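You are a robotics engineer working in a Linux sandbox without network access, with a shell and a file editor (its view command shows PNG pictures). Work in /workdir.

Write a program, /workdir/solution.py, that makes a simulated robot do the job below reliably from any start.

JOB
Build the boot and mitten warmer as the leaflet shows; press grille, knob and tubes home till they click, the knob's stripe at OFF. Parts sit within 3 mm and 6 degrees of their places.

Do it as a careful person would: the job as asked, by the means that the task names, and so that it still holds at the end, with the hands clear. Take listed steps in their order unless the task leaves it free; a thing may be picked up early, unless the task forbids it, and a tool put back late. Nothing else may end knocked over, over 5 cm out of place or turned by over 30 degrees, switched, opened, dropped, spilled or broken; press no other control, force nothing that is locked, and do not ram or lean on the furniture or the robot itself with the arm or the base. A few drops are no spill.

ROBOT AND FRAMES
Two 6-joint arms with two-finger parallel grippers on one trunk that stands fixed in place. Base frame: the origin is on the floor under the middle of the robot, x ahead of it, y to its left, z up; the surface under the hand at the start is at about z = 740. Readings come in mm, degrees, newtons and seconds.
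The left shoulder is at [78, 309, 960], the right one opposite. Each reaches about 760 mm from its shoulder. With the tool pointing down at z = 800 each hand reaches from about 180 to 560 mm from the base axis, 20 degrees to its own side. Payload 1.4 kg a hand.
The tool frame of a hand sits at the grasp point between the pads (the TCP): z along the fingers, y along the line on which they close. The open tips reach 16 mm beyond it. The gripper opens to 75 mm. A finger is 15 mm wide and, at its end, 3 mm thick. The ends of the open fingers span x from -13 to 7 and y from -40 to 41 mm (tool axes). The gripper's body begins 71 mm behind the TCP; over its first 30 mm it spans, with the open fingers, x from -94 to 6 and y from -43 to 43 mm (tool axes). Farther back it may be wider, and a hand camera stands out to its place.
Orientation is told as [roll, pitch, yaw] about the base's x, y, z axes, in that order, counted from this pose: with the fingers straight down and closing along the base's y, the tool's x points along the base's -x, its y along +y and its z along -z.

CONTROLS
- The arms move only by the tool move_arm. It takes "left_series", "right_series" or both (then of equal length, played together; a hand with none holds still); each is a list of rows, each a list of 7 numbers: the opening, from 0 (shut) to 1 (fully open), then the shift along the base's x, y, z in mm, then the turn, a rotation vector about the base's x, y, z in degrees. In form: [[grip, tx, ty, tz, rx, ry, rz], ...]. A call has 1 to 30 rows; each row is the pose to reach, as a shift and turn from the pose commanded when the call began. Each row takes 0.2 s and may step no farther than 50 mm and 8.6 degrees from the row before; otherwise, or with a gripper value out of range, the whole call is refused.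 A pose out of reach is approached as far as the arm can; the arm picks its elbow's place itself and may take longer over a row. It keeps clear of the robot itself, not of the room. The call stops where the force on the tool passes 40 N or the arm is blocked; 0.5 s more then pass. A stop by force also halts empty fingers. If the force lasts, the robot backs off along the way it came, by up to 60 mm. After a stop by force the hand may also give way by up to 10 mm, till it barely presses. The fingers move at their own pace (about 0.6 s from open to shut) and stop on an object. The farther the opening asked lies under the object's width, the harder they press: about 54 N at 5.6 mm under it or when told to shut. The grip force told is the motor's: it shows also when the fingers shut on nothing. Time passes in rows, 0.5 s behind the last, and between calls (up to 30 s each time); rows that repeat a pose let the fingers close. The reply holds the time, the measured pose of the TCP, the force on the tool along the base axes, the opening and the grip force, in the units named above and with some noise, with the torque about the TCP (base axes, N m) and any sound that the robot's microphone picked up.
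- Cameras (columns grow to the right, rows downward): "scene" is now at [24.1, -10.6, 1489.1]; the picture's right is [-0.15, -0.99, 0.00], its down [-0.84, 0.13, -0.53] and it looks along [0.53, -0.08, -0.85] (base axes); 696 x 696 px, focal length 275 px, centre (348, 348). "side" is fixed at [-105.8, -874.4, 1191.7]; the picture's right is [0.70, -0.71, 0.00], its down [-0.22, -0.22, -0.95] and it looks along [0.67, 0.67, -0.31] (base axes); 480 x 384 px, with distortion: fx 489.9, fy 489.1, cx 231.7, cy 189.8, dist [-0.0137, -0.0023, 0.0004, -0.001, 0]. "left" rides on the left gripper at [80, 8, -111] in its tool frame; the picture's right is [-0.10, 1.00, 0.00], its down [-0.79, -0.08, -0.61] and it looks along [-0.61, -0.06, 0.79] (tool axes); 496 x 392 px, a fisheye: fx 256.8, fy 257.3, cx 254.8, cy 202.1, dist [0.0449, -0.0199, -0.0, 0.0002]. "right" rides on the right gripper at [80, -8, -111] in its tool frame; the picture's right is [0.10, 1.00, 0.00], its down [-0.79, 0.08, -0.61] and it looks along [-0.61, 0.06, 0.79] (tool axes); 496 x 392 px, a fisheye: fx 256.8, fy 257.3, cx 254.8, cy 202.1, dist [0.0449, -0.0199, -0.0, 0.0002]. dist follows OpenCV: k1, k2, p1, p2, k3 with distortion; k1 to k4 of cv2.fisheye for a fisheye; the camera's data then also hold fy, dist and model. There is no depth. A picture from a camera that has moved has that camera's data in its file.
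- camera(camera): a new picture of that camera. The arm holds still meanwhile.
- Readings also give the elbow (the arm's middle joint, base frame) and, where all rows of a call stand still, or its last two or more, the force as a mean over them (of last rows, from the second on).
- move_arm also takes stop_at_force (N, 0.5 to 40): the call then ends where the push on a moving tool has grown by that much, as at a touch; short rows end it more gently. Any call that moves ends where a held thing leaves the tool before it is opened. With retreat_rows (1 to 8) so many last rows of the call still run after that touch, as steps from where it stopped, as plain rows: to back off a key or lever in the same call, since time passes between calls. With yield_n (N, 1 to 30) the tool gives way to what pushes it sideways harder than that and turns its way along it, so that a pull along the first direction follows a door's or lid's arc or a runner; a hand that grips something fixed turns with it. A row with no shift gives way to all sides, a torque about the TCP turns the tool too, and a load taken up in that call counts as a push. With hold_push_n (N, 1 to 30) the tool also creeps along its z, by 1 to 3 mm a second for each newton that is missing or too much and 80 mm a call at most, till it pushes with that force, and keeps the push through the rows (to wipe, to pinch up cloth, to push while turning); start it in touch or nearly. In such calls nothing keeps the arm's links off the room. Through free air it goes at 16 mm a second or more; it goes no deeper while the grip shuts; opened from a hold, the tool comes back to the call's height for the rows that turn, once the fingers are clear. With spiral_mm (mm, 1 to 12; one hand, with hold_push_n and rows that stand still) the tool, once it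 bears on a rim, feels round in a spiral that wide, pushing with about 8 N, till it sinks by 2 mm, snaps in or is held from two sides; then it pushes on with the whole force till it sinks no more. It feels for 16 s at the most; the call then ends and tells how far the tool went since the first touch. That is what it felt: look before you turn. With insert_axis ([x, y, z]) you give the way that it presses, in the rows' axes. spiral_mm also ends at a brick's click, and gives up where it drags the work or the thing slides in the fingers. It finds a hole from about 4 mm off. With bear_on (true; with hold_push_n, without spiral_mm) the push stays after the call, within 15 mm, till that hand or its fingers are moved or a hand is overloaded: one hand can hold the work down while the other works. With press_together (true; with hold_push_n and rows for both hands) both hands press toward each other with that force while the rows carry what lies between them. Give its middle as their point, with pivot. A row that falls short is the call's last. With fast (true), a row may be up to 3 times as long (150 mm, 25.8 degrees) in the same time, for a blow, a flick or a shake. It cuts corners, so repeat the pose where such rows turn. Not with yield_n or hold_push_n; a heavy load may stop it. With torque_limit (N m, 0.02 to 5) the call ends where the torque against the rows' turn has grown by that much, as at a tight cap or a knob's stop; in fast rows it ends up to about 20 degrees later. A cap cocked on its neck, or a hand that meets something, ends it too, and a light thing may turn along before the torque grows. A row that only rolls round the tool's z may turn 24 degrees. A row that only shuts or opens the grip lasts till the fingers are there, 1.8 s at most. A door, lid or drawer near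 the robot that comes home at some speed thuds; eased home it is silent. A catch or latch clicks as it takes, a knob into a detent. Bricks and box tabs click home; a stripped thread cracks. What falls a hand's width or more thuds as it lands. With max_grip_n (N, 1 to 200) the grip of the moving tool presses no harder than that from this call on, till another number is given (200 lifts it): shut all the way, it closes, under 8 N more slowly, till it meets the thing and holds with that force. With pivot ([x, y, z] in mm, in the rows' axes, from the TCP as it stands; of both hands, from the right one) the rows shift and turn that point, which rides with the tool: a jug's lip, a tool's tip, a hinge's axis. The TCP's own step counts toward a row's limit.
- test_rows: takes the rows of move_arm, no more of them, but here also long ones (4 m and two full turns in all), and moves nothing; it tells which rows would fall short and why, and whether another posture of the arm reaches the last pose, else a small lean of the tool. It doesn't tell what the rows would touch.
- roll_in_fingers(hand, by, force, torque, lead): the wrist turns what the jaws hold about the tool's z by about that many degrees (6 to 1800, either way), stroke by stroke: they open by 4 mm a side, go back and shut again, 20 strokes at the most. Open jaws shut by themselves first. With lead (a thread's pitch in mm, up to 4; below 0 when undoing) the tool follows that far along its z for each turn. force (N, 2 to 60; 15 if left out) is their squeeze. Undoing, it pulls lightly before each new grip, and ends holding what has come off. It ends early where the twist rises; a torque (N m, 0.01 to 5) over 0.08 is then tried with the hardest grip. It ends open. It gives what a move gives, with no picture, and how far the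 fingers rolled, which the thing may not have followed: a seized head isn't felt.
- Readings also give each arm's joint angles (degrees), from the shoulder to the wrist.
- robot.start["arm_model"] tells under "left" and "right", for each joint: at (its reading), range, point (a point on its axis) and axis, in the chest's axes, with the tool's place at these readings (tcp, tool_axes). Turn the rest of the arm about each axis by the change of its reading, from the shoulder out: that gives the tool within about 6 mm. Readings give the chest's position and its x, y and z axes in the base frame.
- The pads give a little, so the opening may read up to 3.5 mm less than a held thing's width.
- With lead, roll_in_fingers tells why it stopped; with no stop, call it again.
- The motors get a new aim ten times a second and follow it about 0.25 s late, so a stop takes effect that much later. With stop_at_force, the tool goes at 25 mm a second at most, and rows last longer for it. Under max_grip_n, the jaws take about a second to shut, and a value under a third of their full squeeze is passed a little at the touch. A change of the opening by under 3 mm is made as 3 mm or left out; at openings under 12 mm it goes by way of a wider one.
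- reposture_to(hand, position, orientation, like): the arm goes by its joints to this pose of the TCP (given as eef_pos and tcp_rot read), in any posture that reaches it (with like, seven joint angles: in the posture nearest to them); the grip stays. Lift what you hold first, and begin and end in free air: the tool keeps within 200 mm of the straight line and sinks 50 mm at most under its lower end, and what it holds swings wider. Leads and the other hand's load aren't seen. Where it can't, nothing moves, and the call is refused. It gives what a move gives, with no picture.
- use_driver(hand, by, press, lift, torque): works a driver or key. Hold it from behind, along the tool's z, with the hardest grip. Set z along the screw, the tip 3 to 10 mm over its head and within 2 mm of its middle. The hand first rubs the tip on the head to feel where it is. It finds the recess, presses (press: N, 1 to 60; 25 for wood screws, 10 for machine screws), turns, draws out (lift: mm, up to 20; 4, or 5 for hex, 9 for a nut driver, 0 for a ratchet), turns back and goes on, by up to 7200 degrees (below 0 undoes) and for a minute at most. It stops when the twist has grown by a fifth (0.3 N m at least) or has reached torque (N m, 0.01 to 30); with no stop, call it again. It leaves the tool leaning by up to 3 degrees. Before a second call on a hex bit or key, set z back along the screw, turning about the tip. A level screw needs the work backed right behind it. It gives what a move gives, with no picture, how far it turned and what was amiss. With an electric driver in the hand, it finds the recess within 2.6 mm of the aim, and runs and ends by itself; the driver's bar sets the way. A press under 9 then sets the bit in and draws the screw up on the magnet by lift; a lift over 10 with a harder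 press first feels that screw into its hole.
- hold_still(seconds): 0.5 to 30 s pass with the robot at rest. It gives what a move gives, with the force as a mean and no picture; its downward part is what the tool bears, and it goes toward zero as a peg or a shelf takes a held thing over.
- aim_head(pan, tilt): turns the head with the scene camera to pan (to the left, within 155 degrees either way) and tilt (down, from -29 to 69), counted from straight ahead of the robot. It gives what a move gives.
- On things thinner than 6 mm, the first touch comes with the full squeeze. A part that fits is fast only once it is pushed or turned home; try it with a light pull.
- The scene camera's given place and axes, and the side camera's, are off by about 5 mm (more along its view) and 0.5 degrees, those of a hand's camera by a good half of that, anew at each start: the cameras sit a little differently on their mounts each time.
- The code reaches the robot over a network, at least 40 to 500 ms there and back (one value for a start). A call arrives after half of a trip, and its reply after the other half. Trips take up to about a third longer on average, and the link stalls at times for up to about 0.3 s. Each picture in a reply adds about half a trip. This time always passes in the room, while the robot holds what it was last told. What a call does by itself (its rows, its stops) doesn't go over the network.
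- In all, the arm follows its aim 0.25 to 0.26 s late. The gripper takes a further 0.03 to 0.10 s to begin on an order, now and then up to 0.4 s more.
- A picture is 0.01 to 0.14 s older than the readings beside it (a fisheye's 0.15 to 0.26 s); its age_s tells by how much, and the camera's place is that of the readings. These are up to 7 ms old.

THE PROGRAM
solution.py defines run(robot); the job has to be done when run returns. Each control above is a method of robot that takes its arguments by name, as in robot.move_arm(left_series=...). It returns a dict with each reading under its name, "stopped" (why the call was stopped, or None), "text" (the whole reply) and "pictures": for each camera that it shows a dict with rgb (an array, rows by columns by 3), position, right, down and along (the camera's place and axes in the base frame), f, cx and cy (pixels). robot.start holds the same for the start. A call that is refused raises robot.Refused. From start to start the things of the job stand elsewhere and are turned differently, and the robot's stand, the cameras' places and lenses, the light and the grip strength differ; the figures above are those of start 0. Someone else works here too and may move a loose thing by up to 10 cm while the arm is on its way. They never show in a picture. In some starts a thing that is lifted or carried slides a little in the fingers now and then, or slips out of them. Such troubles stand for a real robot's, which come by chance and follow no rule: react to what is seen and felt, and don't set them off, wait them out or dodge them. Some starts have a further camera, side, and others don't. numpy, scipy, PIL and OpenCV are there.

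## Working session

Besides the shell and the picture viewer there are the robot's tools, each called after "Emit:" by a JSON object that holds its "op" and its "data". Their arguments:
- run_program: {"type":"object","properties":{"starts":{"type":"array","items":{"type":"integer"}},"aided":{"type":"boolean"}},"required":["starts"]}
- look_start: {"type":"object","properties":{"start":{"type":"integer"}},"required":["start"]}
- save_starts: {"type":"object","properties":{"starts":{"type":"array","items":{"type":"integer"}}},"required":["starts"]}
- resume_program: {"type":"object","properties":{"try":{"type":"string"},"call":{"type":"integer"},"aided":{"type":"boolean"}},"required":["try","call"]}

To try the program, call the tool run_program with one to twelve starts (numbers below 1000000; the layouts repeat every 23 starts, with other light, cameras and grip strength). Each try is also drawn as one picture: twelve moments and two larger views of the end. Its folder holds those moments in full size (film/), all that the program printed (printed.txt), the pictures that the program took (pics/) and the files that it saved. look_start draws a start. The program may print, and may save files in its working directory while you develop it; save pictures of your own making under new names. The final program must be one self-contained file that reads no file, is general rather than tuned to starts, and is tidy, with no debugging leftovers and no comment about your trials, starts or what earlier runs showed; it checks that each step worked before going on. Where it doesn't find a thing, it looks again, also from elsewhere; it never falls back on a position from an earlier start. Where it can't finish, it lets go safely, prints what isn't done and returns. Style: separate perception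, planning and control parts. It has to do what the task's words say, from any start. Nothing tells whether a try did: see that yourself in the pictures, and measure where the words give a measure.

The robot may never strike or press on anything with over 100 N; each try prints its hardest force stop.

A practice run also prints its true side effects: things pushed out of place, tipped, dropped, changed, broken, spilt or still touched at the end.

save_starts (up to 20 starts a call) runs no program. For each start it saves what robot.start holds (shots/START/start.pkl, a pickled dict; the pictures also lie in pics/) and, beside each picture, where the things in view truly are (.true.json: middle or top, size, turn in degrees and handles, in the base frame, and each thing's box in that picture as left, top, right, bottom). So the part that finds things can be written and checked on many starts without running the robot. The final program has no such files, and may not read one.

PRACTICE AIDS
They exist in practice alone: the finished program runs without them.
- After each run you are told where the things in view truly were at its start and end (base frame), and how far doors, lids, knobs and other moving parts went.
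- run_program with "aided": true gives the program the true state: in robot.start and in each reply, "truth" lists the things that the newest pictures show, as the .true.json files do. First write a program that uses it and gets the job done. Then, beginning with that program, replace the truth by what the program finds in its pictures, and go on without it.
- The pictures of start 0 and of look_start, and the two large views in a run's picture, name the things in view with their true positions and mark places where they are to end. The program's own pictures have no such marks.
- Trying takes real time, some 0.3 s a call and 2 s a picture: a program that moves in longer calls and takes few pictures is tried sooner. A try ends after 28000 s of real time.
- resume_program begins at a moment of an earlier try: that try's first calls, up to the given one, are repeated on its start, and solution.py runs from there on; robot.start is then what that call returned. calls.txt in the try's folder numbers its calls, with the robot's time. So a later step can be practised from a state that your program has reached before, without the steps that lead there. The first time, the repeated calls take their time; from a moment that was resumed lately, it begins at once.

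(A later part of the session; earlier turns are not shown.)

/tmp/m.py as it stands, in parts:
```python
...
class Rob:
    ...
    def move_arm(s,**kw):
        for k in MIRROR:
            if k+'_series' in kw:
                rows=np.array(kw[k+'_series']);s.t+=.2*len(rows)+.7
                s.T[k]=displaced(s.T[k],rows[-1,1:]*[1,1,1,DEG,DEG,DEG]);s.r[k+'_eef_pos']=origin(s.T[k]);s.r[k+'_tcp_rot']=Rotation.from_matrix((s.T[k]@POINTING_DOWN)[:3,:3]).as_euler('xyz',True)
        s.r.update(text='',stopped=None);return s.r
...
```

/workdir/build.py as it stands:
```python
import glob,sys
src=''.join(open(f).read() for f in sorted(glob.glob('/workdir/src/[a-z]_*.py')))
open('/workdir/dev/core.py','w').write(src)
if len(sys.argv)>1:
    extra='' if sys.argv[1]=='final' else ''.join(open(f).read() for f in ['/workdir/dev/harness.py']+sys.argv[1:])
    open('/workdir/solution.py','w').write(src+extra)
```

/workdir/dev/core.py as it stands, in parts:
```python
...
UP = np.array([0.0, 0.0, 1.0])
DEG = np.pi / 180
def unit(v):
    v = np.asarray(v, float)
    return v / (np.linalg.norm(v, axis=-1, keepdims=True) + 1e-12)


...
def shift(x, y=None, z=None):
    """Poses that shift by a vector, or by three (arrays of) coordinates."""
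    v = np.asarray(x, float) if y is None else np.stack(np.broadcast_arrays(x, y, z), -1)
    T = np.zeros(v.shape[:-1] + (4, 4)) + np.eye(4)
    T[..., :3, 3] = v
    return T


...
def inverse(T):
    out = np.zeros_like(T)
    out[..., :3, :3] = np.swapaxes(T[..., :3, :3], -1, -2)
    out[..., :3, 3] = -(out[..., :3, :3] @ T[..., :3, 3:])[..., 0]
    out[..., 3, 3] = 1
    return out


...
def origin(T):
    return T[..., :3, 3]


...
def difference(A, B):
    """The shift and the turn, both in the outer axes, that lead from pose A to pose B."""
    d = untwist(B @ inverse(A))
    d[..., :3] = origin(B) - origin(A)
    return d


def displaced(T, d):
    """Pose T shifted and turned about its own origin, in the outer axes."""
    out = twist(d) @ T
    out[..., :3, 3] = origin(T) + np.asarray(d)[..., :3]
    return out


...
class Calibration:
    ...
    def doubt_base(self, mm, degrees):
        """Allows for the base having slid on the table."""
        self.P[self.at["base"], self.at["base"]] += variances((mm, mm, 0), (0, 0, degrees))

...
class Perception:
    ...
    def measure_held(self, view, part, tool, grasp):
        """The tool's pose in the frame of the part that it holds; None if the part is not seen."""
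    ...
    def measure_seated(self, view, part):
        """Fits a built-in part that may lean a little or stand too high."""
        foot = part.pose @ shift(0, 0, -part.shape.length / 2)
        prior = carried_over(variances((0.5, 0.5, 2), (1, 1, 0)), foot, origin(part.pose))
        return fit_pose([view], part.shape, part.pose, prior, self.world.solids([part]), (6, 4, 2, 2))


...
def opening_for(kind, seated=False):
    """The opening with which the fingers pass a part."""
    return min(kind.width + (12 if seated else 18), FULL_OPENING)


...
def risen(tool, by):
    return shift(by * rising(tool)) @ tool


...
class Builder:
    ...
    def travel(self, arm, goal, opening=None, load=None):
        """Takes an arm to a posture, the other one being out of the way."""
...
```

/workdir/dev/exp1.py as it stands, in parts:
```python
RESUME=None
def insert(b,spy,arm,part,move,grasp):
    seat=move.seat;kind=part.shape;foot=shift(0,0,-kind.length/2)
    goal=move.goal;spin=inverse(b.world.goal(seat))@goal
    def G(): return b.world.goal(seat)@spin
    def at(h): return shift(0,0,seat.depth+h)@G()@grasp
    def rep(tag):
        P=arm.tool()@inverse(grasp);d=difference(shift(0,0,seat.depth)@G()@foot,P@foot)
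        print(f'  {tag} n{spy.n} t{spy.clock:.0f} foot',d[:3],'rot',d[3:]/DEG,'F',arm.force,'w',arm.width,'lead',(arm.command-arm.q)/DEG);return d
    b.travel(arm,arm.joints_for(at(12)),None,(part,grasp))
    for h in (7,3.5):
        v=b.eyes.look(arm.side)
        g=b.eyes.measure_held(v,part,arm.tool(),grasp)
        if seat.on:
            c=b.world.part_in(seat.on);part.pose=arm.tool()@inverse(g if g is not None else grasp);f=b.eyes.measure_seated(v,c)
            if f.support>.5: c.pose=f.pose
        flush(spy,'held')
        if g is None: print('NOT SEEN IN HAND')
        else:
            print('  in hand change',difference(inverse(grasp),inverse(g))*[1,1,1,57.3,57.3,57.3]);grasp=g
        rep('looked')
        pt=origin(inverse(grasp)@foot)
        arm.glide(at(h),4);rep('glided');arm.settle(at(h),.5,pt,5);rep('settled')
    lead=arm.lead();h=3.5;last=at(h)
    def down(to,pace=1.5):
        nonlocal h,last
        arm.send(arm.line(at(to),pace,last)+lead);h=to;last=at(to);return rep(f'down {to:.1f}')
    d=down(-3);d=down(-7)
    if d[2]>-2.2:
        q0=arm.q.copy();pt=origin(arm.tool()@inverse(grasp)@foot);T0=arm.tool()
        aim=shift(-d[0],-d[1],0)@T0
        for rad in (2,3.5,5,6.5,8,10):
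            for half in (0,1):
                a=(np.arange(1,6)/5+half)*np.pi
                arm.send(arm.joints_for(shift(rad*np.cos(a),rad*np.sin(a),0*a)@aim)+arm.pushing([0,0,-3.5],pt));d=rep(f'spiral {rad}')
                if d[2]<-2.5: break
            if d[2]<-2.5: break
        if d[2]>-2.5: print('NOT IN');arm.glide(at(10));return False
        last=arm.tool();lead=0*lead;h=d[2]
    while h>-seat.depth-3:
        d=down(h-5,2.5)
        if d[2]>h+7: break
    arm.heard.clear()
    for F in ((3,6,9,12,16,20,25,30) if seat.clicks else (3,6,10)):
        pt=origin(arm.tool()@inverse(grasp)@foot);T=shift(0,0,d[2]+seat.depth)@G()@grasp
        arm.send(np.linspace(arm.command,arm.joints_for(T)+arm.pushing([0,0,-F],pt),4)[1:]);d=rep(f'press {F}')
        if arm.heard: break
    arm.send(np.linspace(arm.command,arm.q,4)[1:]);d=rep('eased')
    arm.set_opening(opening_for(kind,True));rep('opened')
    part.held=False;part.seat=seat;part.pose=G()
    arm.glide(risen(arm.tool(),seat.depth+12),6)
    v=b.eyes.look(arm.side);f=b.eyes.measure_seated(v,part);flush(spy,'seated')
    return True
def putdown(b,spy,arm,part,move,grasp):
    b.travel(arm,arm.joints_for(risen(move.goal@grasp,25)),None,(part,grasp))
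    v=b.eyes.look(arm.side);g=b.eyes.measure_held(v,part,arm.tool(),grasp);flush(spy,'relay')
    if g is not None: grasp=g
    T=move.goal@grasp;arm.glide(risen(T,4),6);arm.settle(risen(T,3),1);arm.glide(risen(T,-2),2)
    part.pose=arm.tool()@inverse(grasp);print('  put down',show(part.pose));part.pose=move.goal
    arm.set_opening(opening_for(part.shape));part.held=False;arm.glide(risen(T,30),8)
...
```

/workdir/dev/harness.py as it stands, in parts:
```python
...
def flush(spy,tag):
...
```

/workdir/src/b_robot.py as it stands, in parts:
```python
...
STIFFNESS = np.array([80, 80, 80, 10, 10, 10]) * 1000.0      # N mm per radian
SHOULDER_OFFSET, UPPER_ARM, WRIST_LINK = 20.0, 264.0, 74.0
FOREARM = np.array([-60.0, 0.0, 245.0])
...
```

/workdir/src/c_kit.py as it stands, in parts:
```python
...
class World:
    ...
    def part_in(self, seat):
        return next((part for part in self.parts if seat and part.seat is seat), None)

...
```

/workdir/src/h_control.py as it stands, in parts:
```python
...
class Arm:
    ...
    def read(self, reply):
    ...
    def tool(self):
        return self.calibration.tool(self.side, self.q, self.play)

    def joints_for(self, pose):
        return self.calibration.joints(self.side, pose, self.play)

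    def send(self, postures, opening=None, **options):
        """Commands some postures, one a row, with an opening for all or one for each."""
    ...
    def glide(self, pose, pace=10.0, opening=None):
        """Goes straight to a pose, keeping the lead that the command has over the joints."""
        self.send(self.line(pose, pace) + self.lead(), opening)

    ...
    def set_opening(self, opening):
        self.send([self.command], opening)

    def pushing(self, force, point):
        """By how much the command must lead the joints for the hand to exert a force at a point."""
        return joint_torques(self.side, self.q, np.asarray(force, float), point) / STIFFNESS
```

```bash
cd /workdir; python - <<'E'
s=open('/workdir/src/h_control.py').read()
s=s.replace('''        return self.calibration.tool(self.side, self.q, self.play)
''','''        return self.calibration.tool(self.side, self.q - FLEX * (self.command - self.q), self.play)
''')
s=s.replace('''point) / STIFFNESS''','''point) * (1 + FLEX) / STIFFNESS''')
open('/workdir/src/h_control.py','w').write(s)
s=open('/workdir/src/b_robot.py').read()
s=s.replace('''SHOULDER_OFFSET, UPPER''','''FLEX = np.array([6, 7, 6, 5, 4, 4]) / 100       # of the links, as a share of the motors' give
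SHOULDER_OFFSET, UPPER''',1)
open('/workdir/src/b_robot.py','w').write(s)
s=open('/workdir/dev/exp1.py').read()
a=s.index('def insert(');b=s.index('def putdown')
s=s[:a]+'''def insert(b,spy,arm,part,move,grasp):
    seat=move.seat;kind=part.shape;foot=shift(0,0,-kind.length/2)
    goal=move.goal;spin=inverse(b.world.goal(seat))@goal
    def G(): return shift(0,0,seat.depth)@b.world.goal(seat)@spin@foot
    def at(h,xy=(0,0),rot=(0,0,0)): return displaced(G(),np.r_[xy,h,rot])@inverse(foot)@grasp
    def now(): return difference(G(),arm.tool()@inverse(grasp)@foot)
    def rep(tag):
        d=now();print(f'  {tag} n{spy.n} foot',d[:3],'rot',d[3:]/DEG,'F',arm.force);return d
    def pt(): return origin(arm.tool()@inverse(grasp)@foot)
    def look():
        nonlocal grasp
        b.calibration.doubt_base(1,.3);v=b.eyes.look(arm.side)
        g=b.eyes.measure_held(v,part,arm.tool(),grasp)
        if seat.on:
            c=b.world.part_in(seat.on);part.pose=arm.tool()@inverse(g if g is not None else grasp);f=b.eyes.measure_seated(v,c)
            if f.support>.5: c.pose=f.pose
        flush(spy,'held')
        if g is None: print('NOT SEEN IN HAND')
        else:
            print('  in hand change',difference(inverse(grasp),inverse(g))*[1,1,1,57.3,57.3,57.3]);grasp=g
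    def ramp(keys):
        q=[arm.command[None]]
        for T,F,n in keys: q.append(np.linspace(q[-1][-1],arm.joints_for(T)+arm.pushing(F,pt()),n+1)[1:])
        arm.send(np.concatenate(q[1:]))
    u=unit(np.cross(at(0)[:3,1],UP));u*=np.sign(u@at(0)[:3,0]);w=np.cross(UP,u)
    def trial(m,du,dw):
        xy=(du*u+dw*w)[:2];O=np.zeros(3)
        if m=='A':
            ramp([(at(7,xy),O,3),(at(3,xy),O,3)]);d0=now()
            ramp([(at(-2,xy),O,4),(at(-2,xy),-4*UP,5)])
        elif m=='C':
            ramp([(at(7,xy),O,3),(at(3,xy),O,3)]);d0=now()
            ramp([(at(-1,xy),O,4),(at(-1,xy),-3*UP,3)])
            if now()[2]>-2.5:
                r=spy.move_arm(**{arm.side+'_series':[[0,0,0,0,0,0,0]]*3},hold_push_n=8,spiral_mm=5,insert_axis=[0,0,-1]);arm.read(r);arm.command=arm.q.copy()
                rep('spiral');d=now()
                try: arm.send([arm.q+[0,-.05,0,0,0,0]]*1,stop_at_force=.5)
                except Blocked: pass
        else:
            e=u if m=='B' else w
            rot=np.cross(UP,e)*6*DEG;back=xy-3*e[:2]
            ramp([(at(8,back,rot),O,4),(at(4,back,rot),O,3)]);d0=now()
            ramp([(at(-1,back,rot),O,4),(at(-1,back,rot),-3*UP,3),(at(-2,xy,rot),-3*UP+3.5*e,6),(at(-3,xy),-4*UP+3*e,5),(at(-3,xy),-4*UP,3)])
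        d=now();ok=d[2]<-3
        print(f'  trial {m} {du} {dw} n{spy.n}: before u,w,z {d0[:3]@u:.1f} {d0[:3]@w:.1f} {d0[2]:.1f}  after {d[:3]@u:.1f} {d[:3]@w:.1f} {d[2]:.1f} rot',d[3:]/DEG,'F',arm.force,'IN' if ok else '--')
        return ok
    def out(): d=now();ramp([(at(d[2],d[:2]),np.zeros(3),3),(at(12,d[:2]),np.zeros(3),4)])
    b.travel(arm,arm.joints_for(at(12)),None,(part,grasp));look();look()
    if kind not in TRIED:
        TRIED.append(kind)
        for m in 'ABD':
            for du,dw in ((0,0),(2.5,0),(-2.5,0),(0,2.5),(0,-2.5)):
                trial(m,du,dw);out()
            look()
    for m in 'BDABDA':
        if trial(m,0,0): break
        out();look()
    else: return False
    d=now();arm.heard.clear();ramp([(at(-seat.depth,d[:2]),np.zeros(3),8)]);d=rep('down')
    for F in ((4,8,12,15,18,21,24,27) if seat.clicks else (3,6)):
        try: ramp([(at(d[2]),-F*UP,3)])
        except Blocked as e: print(e);break
        d=rep(f'press {F}')
        if arm.heard: break
    ramp([(at(d[2],d[:2]),np.zeros(3),4)]);d=rep('eased')
    arm.set_opening(opening_for(kind,True));rep('opened')
    part.held=False;part.seat=seat;part.pose=b.world.goal(seat)@spin
    arm.glide(risen(arm.tool(),seat.depth+12),6)
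    v=b.eyes.look(arm.side);f=b.eyes.measure_seated(v,part);flush(spy,'seated')
    return True
TRIED=[]
'''+s[b:]
open('/workdir/dev/exp1.py','w').write(s)
E
python build.py dev/exp1.py
```

```text
(no output)
```

Emit:
{"op": "run_program", "data": {"starts": [21,4]}}

```text
start 21: the program ran to its end; ended at 1707 s after 789 calls; force stops 1, the hardest at 40 N; side effects: md head long1 is still touched; picture: runs/011_start21/film.png
truly, at the start (base frame, mm): blower base middle [468.0, 27.0, 773.0], turned -89.0 degrees; fan impeller middle [366.0, 245.0, 753.0], turned 126.0 degrees; charcoal cartridge middle [408.0, -286.0, 760.0], turned 120.0 degrees; charcoal cartridge middle [368.0, -208.0, 760.0], turned 153.0 degrees; boot nozzle middle [511.0, -431.0, 774.0], turned 22.0 degrees; mitten nozzle middle [458.0, -214.0, 779.0], turned 103.0 degrees; mitten nozzle middle [633.0, -355.0, 779.0], turned 157.0 degrees; boot nozzle middle [411.0, -456.0, 774.0], turned -68.0 degrees; long air tube middle [385.0, 457.0, 756.0], turned -180.0 degrees; short air tube middle [498.0, 268.0, 762.0], turned 48.0 degrees; short air tube middle [627.0, 210.0, 762.0], turned -132.0 degrees; long air tube middle [709.0, 363.0, 756.0], turned -17.0 degrees; fan grille middle [366.0, 358.0, 750.0], turned 93.0 degrees; timer knob middle [578.0, -476.0, 749.0], turned 158.0 degrees; nozzle rack middle [550.0, -270.0, 749.0], turned -90.0 degrees; tube board middle [569.0, 341.0, 753.0], turned -93.0 degrees
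truly, at the end (base frame, mm): blower base middle [468.0, 27.0, 773.0], turned -89.0 degrees; fan impeller middle [432.0, 122.0, 788.0], turned -56.0 degrees; charcoal cartridge middle [433.0, 46.0, 795.0], turned -16.0 degrees; charcoal cartridge middle [434.0, -10.0, 795.0], turned -168.0 degrees; boot nozzle middle [511.0, -431.0, 774.0], turned 22.0 degrees; mitten nozzle middle [506.0, -10.0, 887.0], turned -21.0 degrees; mitten nozzle middle [505.0, 64.0, 886.0], turned -177.0 degrees; boot nozzle middle [501.0, -86.0, 946.0], turned -22.0 degrees; long air tube middle [497.0, 148.0, 862.0], turned -179.0 degrees; short air tube middle [505.0, 65.0, 820.0], turned 169.0 degrees; short air tube middle [506.0, -9.0, 821.0], turned 120.0 degrees; long air tube middle [483.0, -94.0, 864.0], turned 4.0 degrees; fan grille middle [432.0, 122.0, 799.0], turned -100.0 degrees; timer knob middle [429.0, -91.0, 811.0], turned -97.0 degrees; nozzle rack middle [550.0, -270.0, 749.0], turned -90.0 degrees; leaflet middle [839.0, 178.0, 873.0], turned -103.0 degrees
0.5  0.2  0.   0.  -0. ]
   fit boot nozzle sup 0.70 vis 0.51 moved [ -0.1  -0.1   0.7   5.3 -11.7  -0.1]
   fit long tube sup 0.58 vis 0.56 moved [-4.7 -0.7  0.7  1.2 -3.2  0. ]
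  in hand change [ -0.1  -0.   -0.7  -0.2 -12.9   0. ]
  trial B 0 0 n767: before u,w,z -1.9 -0.3 4.2  after -1.4 0.5 -1.2 rot [ 1.7 -2.4  0.7] F [-1.6 -1.2  9.8] --
   fit Plate sup 0.80 vis 0.46 moved [ 0.4  0.7  0.3  0.1 -0.   0. ]
   fit boot nozzle sup 0.69 vis 0.51 moved [-0.8 -0.5  0.4  2.7 -6.2 -0.1]
   fit long tube sup 0.18 vis 0.47 moved [-0.7 -2.1 -0.5  1.4 -0.6 -0. ]
  in hand change [ 0.8 -0.1 -0.6  0.  -6.8 -0. ]
  trial D 0 0 n771: before u,w,z -3.1 5.2 -0.1  after -6.7 3.4 -0.1 rot [ 5.1 -8.6  0. ] F [-5.7 -2.8 10.4] --
   fit Plate sup 0.77 vis 0.47 moved [-1.2 -0.3 -2.  -0.1  0.1  0.2]
   fit boot nozzle sup 0.75 vis 0.50 moved [-1.1 -0.6  0.5  1.7 -3.5 -0.1]
   fit long tube sup 0.25 vis 0.51 moved [-3.4 -3.9  0.1  2.7 -2.7  0. ]
  in hand change [ 1.1 -0.1 -0.8 -0.2 -3.9  0. ]
  trial A 0 0 n775: before u,w,z -5.9 1.5 1.6  after -6.1 0.9 1.4 rot [  6.6 -12.1   0.5] F [-8.3 -5.3 12.4] --
   fit Plate sup 0.79 vis 0.46 moved [ 0.7  1.2 -0.4  0.1  0.  -0. ]
   fit boot nozzle sup 0.86 vis 0.50 moved [-0.7 -0.4  0.3  0.8 -1.4  0. ]
   fit long tube sup 0.19 vis 0.49 moved [-3.5 -3.2 -0.9  2.1 -2.8  0. ]
  in hand change [ 0.7 -0.1 -0.4 -0.2 -1.6 -0. ]
  trial B 0 0 n779: before u,w,z -4.7 1.7 1.5  after -5.3 1.3 2.5 rot [  7.  -13.6   0.5] F [-1.6 -0.8 16.5] --
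   fit Plate sup 0.80 vis 0.53 moved [ 0.1 -0.5 -0.9  0.   0.1 -0. ]
   fit boot nozzle sup 0.89 vis 0.49 moved [ 0.1  0.  -0.3  0.   0.1 -0. ]
   fit long tube sup 0.25 vis 0.49 moved [-4.2 -2.9 -0.   2.  -3.4  0. ]
  in hand change [-0.  -0.   0.3 -0.   0.1  0. ]
  trial D 0 0 n783: before u,w,z -5.9 4.7 2.1  after -8.6 2.5 2.9 rot [  7.9 -13.8   0. ] F [ 1.4  1.1 17.5] --
   fit Plate sup 0.79 vis 0.53 moved [-0.5  0.2 -0.7 -0.1  0.3  0.1]
   fit boot nozzle sup 0.86 vis 0.49 moved [-0.2 -0.1  0.1 -0.   0.2  0. ]
   fit long tube sup 0.25 vis 0.51 moved [-3.4 -3.6  0.2  2.4 -2.7  0. ]
  in hand change [ 0.2  0.  -0.1 -0.   0.2  0. ]
  trial A 0 0 n787: before u,w,z -6.9 1.5 2.0  after -7.1 1.7 2.8 rot [  7.2 -13.6   0.5] F [ 2.3  1.5 16.9] --
   fit Plate sup 0.83 vis 0.50 moved [ 0.7 -0.   0.1  0.1  0.1  0. ]
   fit boot nozzle sup 0.84 vis 0.50 moved [ 0.1  0.1 -0.1  0.1  0.3  0. ]
   fit long tube sup 0.20 vis 0.49 moved [-3.5 -2.8 -0.3  2.  -2.8  0. ]
  in hand change [-0.1  0.   0.1 -0.2  0.2 -0. ]

start 4: the program ran to its end; ended at 1330 s after 555 calls; force stops 0; side effects: md head short1 is still touched; picture: runs/011_start4/film.png
truly, at the start (base frame, mm): blower base middle [462.0, 6.0, 773.0], turned -180.0 degrees; fan impeller middle [487.0, 168.0, 753.0], turned 16.0 degrees; charcoal cartridge middle [390.0, -241.0, 760.0], turned 68.0 degrees; charcoal cartridge middle [376.0, -386.0, 760.0], turned 98.0 degrees; boot nozzle middle [506.0, -213.0, 780.0], turned 27.0 degrees; mitten nozzle middle [276.0, -208.0, 779.0], turned -160.0 degrees; mitten nozzle middle [531.0, -135.0, 779.0], turned 103.0 degrees; boot nozzle middle [334.0, -137.0, 774.0], turned 4.0 degrees; long air tube middle [480.0, 506.0, 756.0],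 turned -19.0 degrees; short air tube middle [569.0, 303.0, 762.0], turned 25.0 degrees; short air tube middle [420.0, 318.0, 756.0], turned 135.0 degrees; long air tube middle [506.0, 412.0, 768.0], turned 96.0 degrees; fan grille middle [329.0, 333.0, 750.0], turned 178.0 degrees; timer knob middle [378.0, -438.0, 749.0], turned 88.0 degrees; tube board middle [519.0, 352.0, 753.0], turned -108.0 degrees; nozzle rack middle [503.0, -312.0, 749.0], turned -92.0 degrees
truly, at the end (base frame, mm): blower base middle [462.0, 6.0, 773.0], turned -180.0 degrees; fan impeller middle [557.0, 41.0, 788.0], turned -3.0 degrees; charcoal cartridge middle [469.0, 11.0, 815.0], turned 43.0 degrees; charcoal cartridge middle [425.0, 41.0, 795.0], turned 127.0 degrees; boot nozzle middle [506.0, -213.0, 780.0], turned 27.0 degrees; mitten nozzle middle [425.0, -31.0, 886.0], turned 11.0 degrees; mitten nozzle middle [499.0, -31.0, 887.0], turned 97.0 degrees; boot nozzle middle [334.0, -137.0, 774.0], turned 4.0 degrees; long air tube middle [480.0, 506.0, 756.0], turned -19.0 degrees; short air tube middle [498.0, -32.0, 820.0], turned -18.0 degrees; short air tube middle [425.0, -31.0, 820.0], turned -158.0 degrees; long air tube middle [502.0, 417.0, 768.0], turned 93.0 degrees; fan grille middle [557.0, 41.0, 799.0], turned 67.0 degrees; timer knob middle [338.0, 35.0, 804.0], turned 174.0 degrees; leaflet middle [790.0, -102.0, 873.0], turned -96.0 degrees; nozzle rack middle [503.0, -312.0, 749.0], turned -92.0 degrees
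sup 0.65 vis 0.47 moved [ 0.3  0.6 -1.3 -0.6  0.3 -0. ]
  in hand change [ 0.6 -0.  -0.6 -0.  -0.8  0. ]
   TEXT 533 None ["right joints allow a turn about the tool's z of: [120.0, -120.0]", 'heard: pop', 'stops so far: 1']
  trial B 0 0 n533: before u,w,z -3.4 1.5 6.5  after 2.8 -0.1 -2.9 rot [ 0.8 -1.4 -0.2] F [0.3 0.  5.3] --
   fit Plate sup 0.65 vis 0.31 moved [ 1.   1.4  3.   0.   0.5 -0.4]
   fit mitten nozzle sup 0.73 vis 0.42 moved [-2.7 -1.9  2.6  4.5 -6.3  0.2]
   fit short tube sup 0.64 vis 0.35 moved [-1.3  0.2 -0.1 -0.1 -1.4  0.1]
  in hand change [ 2.7 -0.3 -3.2 -0.7 -7.7  0.1]
  trial D 0 0 n537: before u,w,z 3.6 -1.7 -1.3  after 1.1 2.2 -1.9 rot [ 4.1 -6.8 -0. ] F [-0.2 -0.9  7. ] --
   fit Plate sup 0.66 vis 0.33 moved [-0.7 -0.8 -0.5 -0.3  0.5  0. ]
   fit mitten nozzle sup 0.73 vis 0.42 moved [-3.7 -2.4  1.9  2.  -3.   0.2]
   fit short tube sup 0.60 vis 0.35 moved [ 0.1 -1.  -0.   1.   0.   0. ]
  in hand change [ 3.9 -0.3 -2.7 -0.2 -3.6 -0. ]
  trial A 0 0 n541: before u,w,z 3.1 -1.3 0.9  after 2.5 -1.4 0.9 rot [ 5.7 -9.4  0. ] F [-1.1 -1.2  9.1] --
   fit Plate sup 0.67 vis 0.31 moved [-0.8  0.  -1.2 -0.3  0.6  0.1]
   fit mitten nozzle sup 0.71 vis 0.42 moved [-1.4 -0.8  0.5  0.8 -1.1  0.1]
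   fit short tube sup 0.61 vis 0.34 moved [-0.4  0.1 -0.  -0.1 -0.5  0. ]
  in hand change [ 1.5 -0.1 -0.8 -0.2 -1.3  0. ]
  trial B 0 0 n545: before u,w,z 3.4 -0.7 2.3  after 2.1 -0.6 2.2 rot [  6.5 -10.2   0. ] F [-0.7 -0.6 10.7] --
   fit Plate sup 0.67 vis 0.31 moved [ 1.1  0.4 -0.3 -0.1  0.4  0.2]
   fit mitten nozzle sup 0.75 vis 0.42 moved [-0.6 -0.4  0.4  0.5 -0.7  0. ]
   fit short tube sup 0.61 vis 0.34 moved [-0.3  0.1 -0.  -0.1 -0.3  0. ]
  in hand change [ 0.6 -0.1 -0.5 -0.1 -0.8  0. ]
  trial D 0 0 n549: before u,w,z 3.9 -2.9 2.9  after 1.2 3.1 2.3 rot [  6.9 -11.1   0. ] F [-1.4 -0.2  9.2] --
   fit Plate sup 0.66 vis 0.29 moved [ 1.2 -0.2  1.3 -0.1  0.1  0.1]
   fit mitten nozzle sup 0.78 vis 0.41 moved [-1.6 -1.2  1.5  1.4 -2.2  0.2]
   fit short tube sup 0.58 vis 0.36 moved [ 0.5 -0.7 -0.   0.6  0.4 -0. ]
  in hand change [ 1.6 -0.3 -1.9 -0.1 -2.6 -0.1]
  trial A 0 0 n553: before u,w,z 5.4 -0.9 2.7  after 2.5 -0.5 -1.1 rot [  8.1 -13.2   0.1] F [-1.4 -0.8 10.2] --
   fit Plate sup 0.65 vis 0.33 moved [-1.7 -0.6  0.5 -0.3  0.4  0. ]
   fit mitten nozzle sup 0.57 vis 0.41 moved [-1.  -0.5  0.8  1.1 -1.7  0.1]
   fit short tube sup 0.59 vis 0.33 moved [ 1.   0.4 -0.1 -0.3  1.  -0. ]
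  in hand change [ 1.   0.1 -1.  -0.1 -2.   0. ]
```

```bash
cd /workdir; grep -E "^==|trial|TEXT|SETBACK|BAD|NOT" runs/011_start21/printed.txt | sed -E 's/ F \[.*\] (IN|--)/ \1/; s/before u,w,z/b/; s/\["(left|right) joints[^]]*\]",//' | cut -c1-125 | head -190
```

```text
== n24 t52 real 53 impeller left cost 3.2 lean 0.03337373738708038 0.0 pinch [ 0.  0. 10.] (-95.0, -34.0)
  trial A 0 0 n41: b -0.3 0.8 4.8  after -2.0 0.8 -5.9 rot [ 0.2  0.3 -0.2] IN
  trial A 2.5 0 n44: b 0.7 0.2 5.1  after 0.7 -0.6 -7.6 rot [-0.   0.3 -0.1] IN
  trial A -2.5 0 n47: b -1.8 0.2 5.0  after -0.8 0.2 -5.0 rot [ 0.1  0.2 -0.1] IN
  trial A 0 2.5 n50: b -0.1 2.7 2.8  after -0.4 0.6 -6.0 rot [-0.  -0.2 -0.2] IN
  trial A 0 -2.5 n53: b -0.2 -2.9 7.1  after -0.3 -0.6 -7.1 rot [ 0.1  0.3 -0.1] IN
  trial B 0 0 n57: b -3.1 -0.2 5.7  after 2.8 -0.2 -7.8 rot [ 0. -0. -0.] IN
  trial B 2.5 0 n60: b -1.9 0.8 4.2  after 3.9 -0.2 -6.6 rot [ 0.2  0.  -0. ] IN
  trial B -2.5 0 n63: b -5.7 -0.2 5.6  after 0.8 -0.1 -7.1 rot [ 0.5 -0.2  0.3] IN
  trial B 0 2.5 n66: b -3.4 3.8 2.3  after 2.4 0.8 -7.3 rot [ 0.1 -0.2 -0.1] IN
  trial B 0 -2.5 n69: b -3.4 -3.0 7.4  after 4.3 -1.9 -5.6 rot [ 0.6 -0.1  0.2] IN
  trial D 0 0 n73: b -1.1 -2.8 3.4  after 0.3 -0.0 -5.7 rot [ 0.2 -0.1  0. ] IN
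  trial D 2.5 0 n76: b 0.2 -3.1 3.3  after -0.4 0.3 -5.6 rot [-0.3  0.1 -0.2] IN
  trial D -2.5 0 n79: b -2.3 -1.7 2.8  after -1.0 -0.4 -6.7 rot [ 0.2 -0.4 -0.1] IN
  trial D 0 2.5 n82: b -0.2 0.9 2.7  after -0.8 -0.1 -6.3 rot [-0.1 -0.2 -0.3] IN
  trial D 0 -2.5 n85: b -1.0 -4.4 3.5  after -0.9 -0.3 -5.9 rot [ 0.4  0.4 -0.2] IN
  trial B 0 0 n89: b -2.6 0.8 4.6  after 1.0 -0.2 -7.6 rot [ 0.  -0.2 -0.2] IN
== n96 t219 real 331 grille left cost 4.5 lean 0.02572975991594717 0.0 pinch [0. 0. 8.] (-95.0, -34.0)
  trial A 0 0 n112: b -0.3 -0.2 5.5  after -0.9 0.5 -6.1 rot [-0.1  0.2 -0. ] IN
  trial A 2.5 0 n115: b 1.2 0.5 3.6  after 0.1 0.4 -6.3 rot [-0.6  0.5 -0.2] IN
  trial A -2.5 0 n118: b -3.9 -1.1 6.1  after -1.5 1.2 -6.4 rot [ 0.1  0.4 -0.2] IN
  trial A 0 2.5 n121: b 0.2 2.3 3.2  after -1.6 0.5 -6.5 rot [-0.3 -0.2 -0.1] IN
  trial A 0 -2.5 n124: b -1.3 -2.3 5.3  after -0.2 0.0 -6.5 rot [-0.1  0.6  0.1] IN
  trial B 0 0 n128: b -4.7 1.6 2.7  after -1.1 -1.1 -5.7 rot [-0.3 -0.2 -0.3] IN
  trial B 2.5 0 n131: b -1.5 2.4 2.1  after 1.4 -1.5 -5.7 rot [-0.5  0.  -0.2] IN
  trial B -2.5 0 n134: b -6.6 0.9 3.4  after -1.0 -1.1 -6.2 rot [ 0.2 -0.1 -0.1] IN
  trial B 0 2.5 n137: b -3.9 2.9 4.2  after 0.4 -1.0 -5.6 rot [-0.3 -0.6 -0.1] IN
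  trial B 0 -2.5 n140: b -4.1 -1.9 5.0  after -0.5 -0.9 -5.7 rot [0.  0.2 0. ] IN
  trial D 0 0 n144: b -0.8 -1.9 1.9  after -0.7 -0.7 -5.9 rot [ 0.  -0.1 -0.2] IN
  trial D 2.5 0 n147: b 1.1 -1.2 1.6  after -0.8 -0.7 -5.3 rot [-0.6  0.1 -0.2] IN
  trial D -2.5 0 n150: b -3.2 -1.4 2.7  after -0.8 -0.9 -5.9 rot [ 0.2 -0.2 -0.2] IN
  trial D 0 2.5 n153: b -0.6 0.2 2.6  after -1.3 -0.1 -5.6 rot [-0.2 -0.4 -0.3] IN
  trial D 0 -2.5 n156: b -1.1 -4.1 1.3  after -1.0 -0.8 -5.7 rot [ 0.1  0.1 -0.2] IN
NOT SEEN IN HAND
  trial B 0 0 n160: b -3.3 1.4 2.6  after -0.4 0.5 -6.1 rot [ 0.   0.1 -0.1] IN
   TEXT 167 None  'heard: snap']
== n171 t392 real 652 knob right cost 4.0 lean 19.996321394480077 19.99999999999997 pinch [0. 0. 7.] (105.0, -34.0)
  trial A 0 0 n189: b -0.1 -1.4 0.8  after 1.5 -2.5 -4.0 rot [-0.3  0.4  0.2] IN
  trial A 2.5 0 n192: b 0.6 -2.3 5.5  after 3.8 -3.6 -3.8 rot [-0.1  0.5  0.1] IN
  trial A -2.5 0 n195: b -1.0 1.0 6.7  after -1.0 -2.7 -4.0 rot [-0.3  0.3  0. ] IN
  trial A 0 2.5 n198: b -0.8 0.2 4.7  after 1.9 -0.2 -4.2 rot [-0.2  0.6  0.1] IN
  trial A 0 -2.5 n201: b 1.6 -1.5 4.4  after 3.5 -3.4 -3.9 rot [-0.1  0.4 -0.3] IN
  trial B 0 0 n205: b -3.6 -3.1 3.0  after 15.4 -6.5 -15.1 rot [-2.2  2.5 -0.7] IN
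  trial B 2.5 0 n208: b -1.6 0.1 6.3  after 19.1 -8.8 -14.4 rot [-2.3  2.5 -0.6] IN
  trial B -2.5 0 n211: b -5.2 -0.5 7.7  after 8.2 -2.3 -3.1 rot [-1.   1.2 -1. ] IN
  trial B 0 2.5 n214: b -2.9 1.7 4.2  after 13.5 -0.4 -3.3 rot [-1.5  1.6 -0.8] IN
  trial B 0 -2.5 n217: b -1.5 -3.7 2.1  after 14.6 -9.1 -15.7 rot [-2.3  2.4 -0.6] IN
  trial D 0 0 n221: b -0.8 -4.0 6.3  after 4.1 22.3 -11.7 rot [-1.3 -3.7 -0.6] IN
  trial D 2.5 0 n224: b 4.0 -0.1 7.2  after 0.8 17.0 -2.3 rot [ 0.1 -3.2 -0.2] --
  trial D -2.5 0 n227: b -1.9 -2.2 7.3  after -1.5 3.0 -4.4 rot [ 0.3 -0.1  0.1] IN
  trial D 0 2.5 n230: b -1.7 -2.0 5.7  after 3.0 22.9 -10.6 rot [-1.  -3.3 -0.6] IN
  trial D 0 -2.5 n233: b 3.5 -3.5 5.1  after -2.1 14.9 -2.5 rot [ 0.3 -3.  -0.3] --
  trial B 0 0 n237: b -3.6 0.2 4.2  after 11.2 -1.8 -3.2 rot [-1.3  1.2 -0.5] IN
   TEXT 246 stopped in row 3 (right hand): the force on the tool passed its limit at 40 N (the readings are from after the st
== n250 t568 real 925 cartridge right cost 2.9 lean 0.19759501515841293 0.0 pinch [ 0.  0. 17.] (36.0, -34.0)
  trial A 0 0 n265: b -2.5 -3.6 3.3  after -1.9 -3.6 2.8 rot [-0.9 -0.2 -0. ] --
  trial A 2.5 0 n268: b -1.3 -4.8 3.2  after -2.0 -4.1 3.1 rot [-1.1 -0.5  0.1] --
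  trial A -2.5 0 n271: b -1.6 -5.9 3.3  after -1.9 -5.4 2.8 rot [-1.2 -0.5 -0.2] --
  trial A 0 2.5 n274: b -0.5 -1.4 2.2  after -2.3 0.6 -13.2 rot [-0.7 -0.5  0.4] IN
  trial A 0 -2.5 n277: b -1.3 -1.2 0.7  after -2.3 0.2 -13.7 rot [-0.2 -0.8  0.1] IN
NOT SEEN IN HAND
  trial B 0 0 n281: b -4.6 -1.5 1.0  after 0.0 -0.2 -15.1 rot [-0.6 -0.8  0.3] IN
  trial B 2.5 0 n284: b -3.1 -4.7 0.9  after 13.6 -3.6 1.8 rot [-2.6 -2.4 -0.3] --
  trial B -2.5 0 n287: b -6.5 -4.4 1.9  after 7.4 -4.8 2.2 rot [-2.5 -1.8 -0.3] --
  trial B 0 2.5 n290: b -5.2 -2.8 1.3  after 9.8 -1.1 1.6 rot [-1.9 -1.7 -0.5] --
  trial B 0 -2.5 n293: b -2.6 -9.4 1.2  after 8.6 -6.2 2.0 rot [-1.9 -1.7 -0.4] --
  trial D 0 0 n297: b 2.0 -8.0 6.0  after -0.1 1.4 -11.7 rot [-0.7 -1.  -0.1] IN
  trial D 2.5 0 n300: b -0.9 -4.7 5.7  after -0.7 1.7 -11.5 rot [-0.3 -0.9  0.5] IN
  trial D -2.5 0 n303: b -2.1 -6.7 6.5  after -0.2 1.3 -11.2 rot [-0.8 -1.3 -0.3] IN
  trial D 0 2.5 n306: b -2.0 -3.0 6.4  after -1.6 2.0 -11.5 rot [-0.7 -0.7  0. ] IN
  trial D 0 -2.5 n309: b -2.0 -8.0 6.1  after -0.3 0.5 -12.7 rot [-0.2 -1.3  0.2] IN
NOT SEEN IN HAND
  trial B 0 0 n313: b -1.3 0.8 0.0  after 1.0 0.8 -13.9 rot [-0.1 -0.5 -0.2] IN
== n320 t727 real 1200 cartridge right cost 3.0 lean 4.850230309917407 5.0 pinch [ 0.  0. 17.] (-20.0, -34.0)
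  trial B 0 0 n341: b -7.5 -5.3 1.2  after -0.9 -1.4 -18.4 rot [-0.7 -0.3  0.1] IN
== n348 t775 real 1261 short tube left cost 3.3 lean 36.40493109316748 54.0 pinch [ 0.  0. 35.] (-37.0, 38.0)
  trial A 0 0 n367: b -2.3 -0.4 1.5  after -2.5 0.5 -3.4 rot [ 0.6  0.  -0.2] IN
  trial A 2.5 0 n370: b -2.5 -0.5 -2.2  after -1.2 2.4 -3.2 rot [ 0.5 -0.7  0. ] IN
  trial A -2.5 0 n373: b -4.3 -1.5 0.3  after -5.2 0.2 -3.6 rot [ 0.5 -0.1 -0.2] IN
  trial A 0 2.5 n376: b -4.0 4.3 4.9  after -4.4 4.9 -2.9 rot [ 0.4 -0.3  0. ] --
  trial A 0 -2.5 n379: b -3.4 -2.9 -1.6  after -4.4 -1.2 -3.9 rot [ 0.7 -0.  -0.2] IN
  trial B 0 0 n383: b -8.1 -0.1 -0.9  after -0.2 -0.6 -19.5 rot [ 2.1 -1.  -1. ] IN
  trial B 2.5 0 n386: b -3.8 0.1 1.9  after 0.2 -1.0 -21.1 rot [ 2.1 -0.6 -0.7] IN
  trial B -2.5 0 n389: b -9.2 0.9 1.7  after -0.2 -0.5 -17.7 rot [ 1.8 -0.9 -1.3] IN
  trial B 0 2.5 n392: b -5.7 2.8 1.1  after 0.5 1.4 -3.0 rot [ 0.1 -0.2 -0.6] --
  trial B 0 -2.5 n395: b -7.6 -3.3 -0.3  after 0.1 -0.3 -18.4 rot [ 1.8 -1.5 -0.8] IN
  trial D 0 0 n399: b -2.0 -2.0 5.3  after -2.5 -0.2 -3.2 rot [ 0.1  0.1 -0.3] IN
  trial D 2.5 0 n402: b -2.9 -0.5 5.3  after -1.3 -1.0 -3.4 rot [0.3 0.3 0.1] IN
  trial D -2.5 0 n405: b -4.8 -1.4 4.8  after -6.0 -0.7 -3.8 rot [-0.   0.4 -0.1] IN
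  trial D 0 2.5 n408: b -4.7 2.4 5.0  after -4.8 15.8 -2.9 rot [-0.1 -3.5 -0.1] --
  trial D 0 -2.5 n411: b -4.5 -2.1 3.5  after -4.1 -1.2 -3.4 rot [0.5 0.  0.2] IN
  trial B 0 0 n415: b -7.9 -0.4 0.5  after 0.3 0.1 -20.6 rot [ 2. -1. -1.] IN
   TEXT 424 stopped in row 3 (left hand): the arm was blocked; the commanded pose is now the measured one  'stops so far: 2, 
== n428 t956 real 1516 short tube left cost 5.1 lean 48.61911579137612 42.0 pinch [ 0.  0. 24.] (37.0, 38.0)
  trial B 0 0 n446: b -5.3 1.0 -0.6  after 2.1 -0.0 -17.6 rot [-2.1  1.8  0.2] IN
   TEXT 455 stopped in row 3 (left hand): the arm was blocked; the commanded pose is now the measured one  'heard: snap', 'st
== n459 t1007 real 1585 mitten nozzle right cost 2.8 lean 14.951221352771569 15.000000000000028 pinch [  0.   0. -11.] (37.0,
   TEXT 460 None  'heard: pop', 'stops so far: 3, the hardest at 40 N']
  trial A 0 0 n480: b 0.9 -5.7 5.4  after -0.8 -5.2 4.9 rot [-0.3 -1.7 -0.1] --
  trial A 2.5 0 n483: b 0.5 -6.7 5.4  after -0.4 -6.3 4.2 rot [-0.9 -1.1  0.1] --
  trial A -2.5 0 n486: b -0.3 -7.2 5.2  after -1.2 -7.1 4.2 rot [-1.2 -1.5  0.1] --
  trial A 0 2.5 n489: b 1.0 -3.2 5.2  after 0.1 -3.8 4.3 rot [-1.2 -1.7  0. ] --
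  trial A 0 -2.5 n492: b 0.2 -6.3 4.7  after -0.7 -6.7 3.5 rot [-0.9 -1.8  0.1] --
  trial B 0 0 n496: b -5.2 -4.8 5.0  after -0.1 -1.6 -13.2 rot [-0.3 -0.8 -0. ] IN
  trial B 2.5 0 n499: b -3.1 -4.7 4.5  after 0.8 -1.9 -13.6 rot [-0.4 -0.4  0.2] IN
  trial B -2.5 0 n502: b -8.4 -4.9 4.7  after -1.8 -1.4 -13.5 rot [-0.2 -1.2 -0. ] IN
  trial B 0 2.5 n505: b -7.1 -1.1 4.7  after 0.7 -0.7 -13.9 rot [-0.6 -0.6 -0. ] IN
  trial B 0 -2.5 n508: b -5.7 -6.9 5.1  after 12.1 -6.1 4.0 rot [-1.6 -3.8 -0.5] --
  trial D 0 0 n512: b 11.6 8.6 5.0  after 4.2 8.6 4.0 rot [ 0.6 -4.1  0.6] --
  trial D 2.5 0 n515: b 12.4 13.2 4.2  after 5.2 9.5 3.2 rot [ 0.9 -3.9  0.5] --
  trial D -2.5 0 n518: b 7.9 14.1 4.1  after 2.9 8.0 3.1 rot [ 0.4 -4.3  0.1] --
  trial D 0 2.5 n521: b 9.4 13.8 4.3  after 5.7 8.3 3.6 rot [ 0.2 -3.7  0. ] --
  trial D 0 -2.5 n524: b 10.8 13.2 4.2  after 4.3 8.3 3.7 rot [ 1.1 -4.1  0.2] --
  trial B 0 0 n528: b -3.5 -5.8 -4.1  after 1.3 -3.5 -12.9 rot [-0.2 -0.5 -0. ] IN
== n535 t1185 real 1842 mitten nozzle right cost 3.2 lean 35.14172722879755 35.00000000000006 pinch [  0.   0. -11.] (-37.0, 
  trial B 0 0 n552: b 1.9 -0.4 5.1  after 3.7 -1.4 4.4 rot [ 0.6 -0.2  1. ] --
  trial D 0 0 n556: b 4.7 -1.0 4.5  after -2.1 1.0 -8.4 rot [ 0.8 -0.1  0.2] IN
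== n563 t1236 real 1903 long tube left cost 2.9 lean 47.028755126478075 42.0 pinch [ 0.   0.  57.5] (-111.0, 38.0)
  trial A 0 0 n581: b -14.7 -0.2 -12.4  after -13.2 1.0 -13.1 rot [ 3.7 -1.5 -0.2] IN
  trial A 2.5 0 n584: b -11.2 1.1 -11.4  after -11.3 2.1 -13.0 rot [ 3.5 -1.8  0. ] IN
  trial A -2.5 0 n587: b -15.4 1.2 -10.4  after -15.4 1.6 -12.8 rot [ 3.1 -1.8 -0. ] IN
  trial A 0 2.5 n590: b -13.4 4.2 -8.8  after -14.6 5.6 -12.1 rot [ 3.7 -1.9  0.3] IN
  trial A 0 -2.5 n593: b -13.1 -3.2 -12.3  after -13.0 -3.3 -12.2 rot [ 3.1 -1.1  0. ] IN
  trial B 0 0 n597: b -19.2 -0.9 -12.3  after -16.5 -6.8 -30.3 rot [ 4.6  0.1 -0.7] IN
  trial B 2.5 0 n600: b -15.8 0.3 -7.2  after -13.8 -6.1 -29.6 rot [ 4.6 -0.1 -0.7] IN
  trial B -2.5 0 n603: b -20.9 2.4 -5.2  after -15.6 -6.7 -30.3 rot [ 4.5 -0.1 -0.9] IN
  trial B 0 2.5 n606: b -18.0 4.0 -7.8  after -12.3 -6.3 -30.3 rot [ 4.3  0.2 -0.8] IN
  trial B 0 -2.5 n609: b -18.0 -0.3 -6.9  after -15.5 -10.8 -29.8 rot [ 4.4  0.2 -0.7] IN
  trial D 0 0 n613: b -18.5 1.4 -9.4  after -25.7 12.8 -29.1 rot [ 5.9 -3.3 -0. ] IN
  trial D 2.5 0 n616: b -14.6 1.4 -7.7  after -23.3 13.3 -29.1 rot [ 6.1 -3.5 -0.3] IN
  trial D -2.5 0 n619: b -17.5 0.3 -8.5  after -29.6 11.8 -29.3 rot [ 6.4 -2.9 -0.2] IN
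  trial D 0 2.5 n622: b -15.0 4.3 -7.6  after -26.1 15.0 -29.6 rot [ 6.2 -3.1 -0. ] IN
  trial D 0 -2.5 n625: b -16.7 -1.3 -7.1  after -26.7 4.7 -29.7 rot [ 6.1 -2.4 -0.4] IN
  trial B 0 0 n629: b -18.9 0.3 -13.7  after -6.7 -6.9 -25.3 rot [ 3.2 -0.1 -0.7] IN
== n642 t1411 real 2108 long tube left cost 13.5 lean 22.94974889938476 6.0 pinch [ 0.   0.  57.5] None
== n667 t1450 real 2144 long tube right cost 3.7 lean 48.00000000000003 42.0 pinch [ 0.   0.  31.5] (111.0, 38.0)
NOT SEEN IN HAND
NOT SEEN IN HAND
  trial B 0 0 n686: b -4.8 4.1 1.0  after 0.2 1.1 -19.0 rot [ 0.3 -1.4  0.4] IN
== n699 t1504 real 2211 boot nozzle right cost 2.0 lean 25.144266227940307 24.999999999999915 pinch [0. 0. 0.] (111.0, 38.0)
  trial A 0 0 n719: b 6.6 2.3 -1.7  after 6.8 1.8 -4.3 rot [0.1 0.7 0.5] IN
  trial A 2.5 0 n722: b 10.5 2.2 -0.8  after 10.4 2.7 -4.2 rot [-0.   0.7  0.4] IN
  trial A -2.5 0 n725: b 5.2 2.9 1.0  after 4.1 2.7 -4.2 rot [-0.2  0.9  0.4] IN
  trial A 0 2.5 n728: b 8.2 3.4 -0.5  after 6.7 3.8 -4.1 rot [-0.   0.7  0.5] IN
  trial A 0 -2.5 n731: b 7.0 2.5 -1.0  after 6.9 -0.0 -4.8 rot [0.  0.8 0.5] IN
  trial B 0 0 n735: b 4.8 0.3 -3.5  after 7.4 -0.2 -3.5 rot [0.2 1.  0.5] IN
  trial B 2.5 0 n738: b 7.3 1.0 -3.5  after 10.9 1.2 -3.6 rot [-0.   1.1  0.6] IN
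  trial B -2.5 0 n741: b 1.5 0.9 -3.4  after 6.0 2.5 -4.0 rot [-0.2  0.9  0.5] IN
  trial B 0 2.5 n744: b 4.9 4.0 -3.6  after 8.9 5.1 -3.6 rot [-0.5  1.2  0.3] IN
  trial B 0 -2.5 n747: b 3.9 1.9 -3.5  after 7.4 0.3 -4.0 rot [-0.3  0.7  0.4] IN
  trial D 0 0 n751: b 8.4 -2.1 -1.4  after 3.6 7.6 -3.3 rot [-0.6 -0.   0.2] IN
  trial D 2.5 0 n754: b 9.5 -1.8 0.1  after 6.3 8.1 -3.0 rot [-0.5 -0.2  0.2] IN
  trial D -2.5 0 n757: b 4.7 -3.9 -2.1  after 1.6 5.0 -14.0 rot [-0.5  0.9  0.3] IN
  trial D 0 2.5 n760: b 2.7 -1.3 2.1  after -2.5 2.9 -0.8 rot [ 1.3 -0.8  0.6] --
  trial D 0 -2.5 n763: b 3.8 -3.4 0.0  after -2.4 -0.9 -1.4 rot [ 1.1 -0.8  0.5] --
  trial B 0 0 n767: b -1.9 -0.3 4.2  after -1.4 0.5 -1.2 rot [ 1.7 -2.4  0.7] --
  trial D 0 0 n771: b -3.1 5.2 -0.1  after -6.7 3.4 -0.1 rot [ 5.1 -8.6  0. ] --
  trial A 0 0 n775: b -5.9 1.5 1.6  after -6.1 0.9 1.4 rot [  6.6 -12.1   0.5] --
  trial B 0 0 n779: b -4.7 1.7 1.5  after -5.3 1.3 2.5 rot [  7.  -13.6   0.5] --
  trial D 0 0 n783: b -5.9 4.7 2.1  after -8.6 2.5 2.9 rot [  7.9 -13.8   0. ] --
  trial A 0 0 n787: b -6.9 1.5 2.0  after -7.1 1.7 2.8 rot [  7.2 -13.6   0.5] --
```

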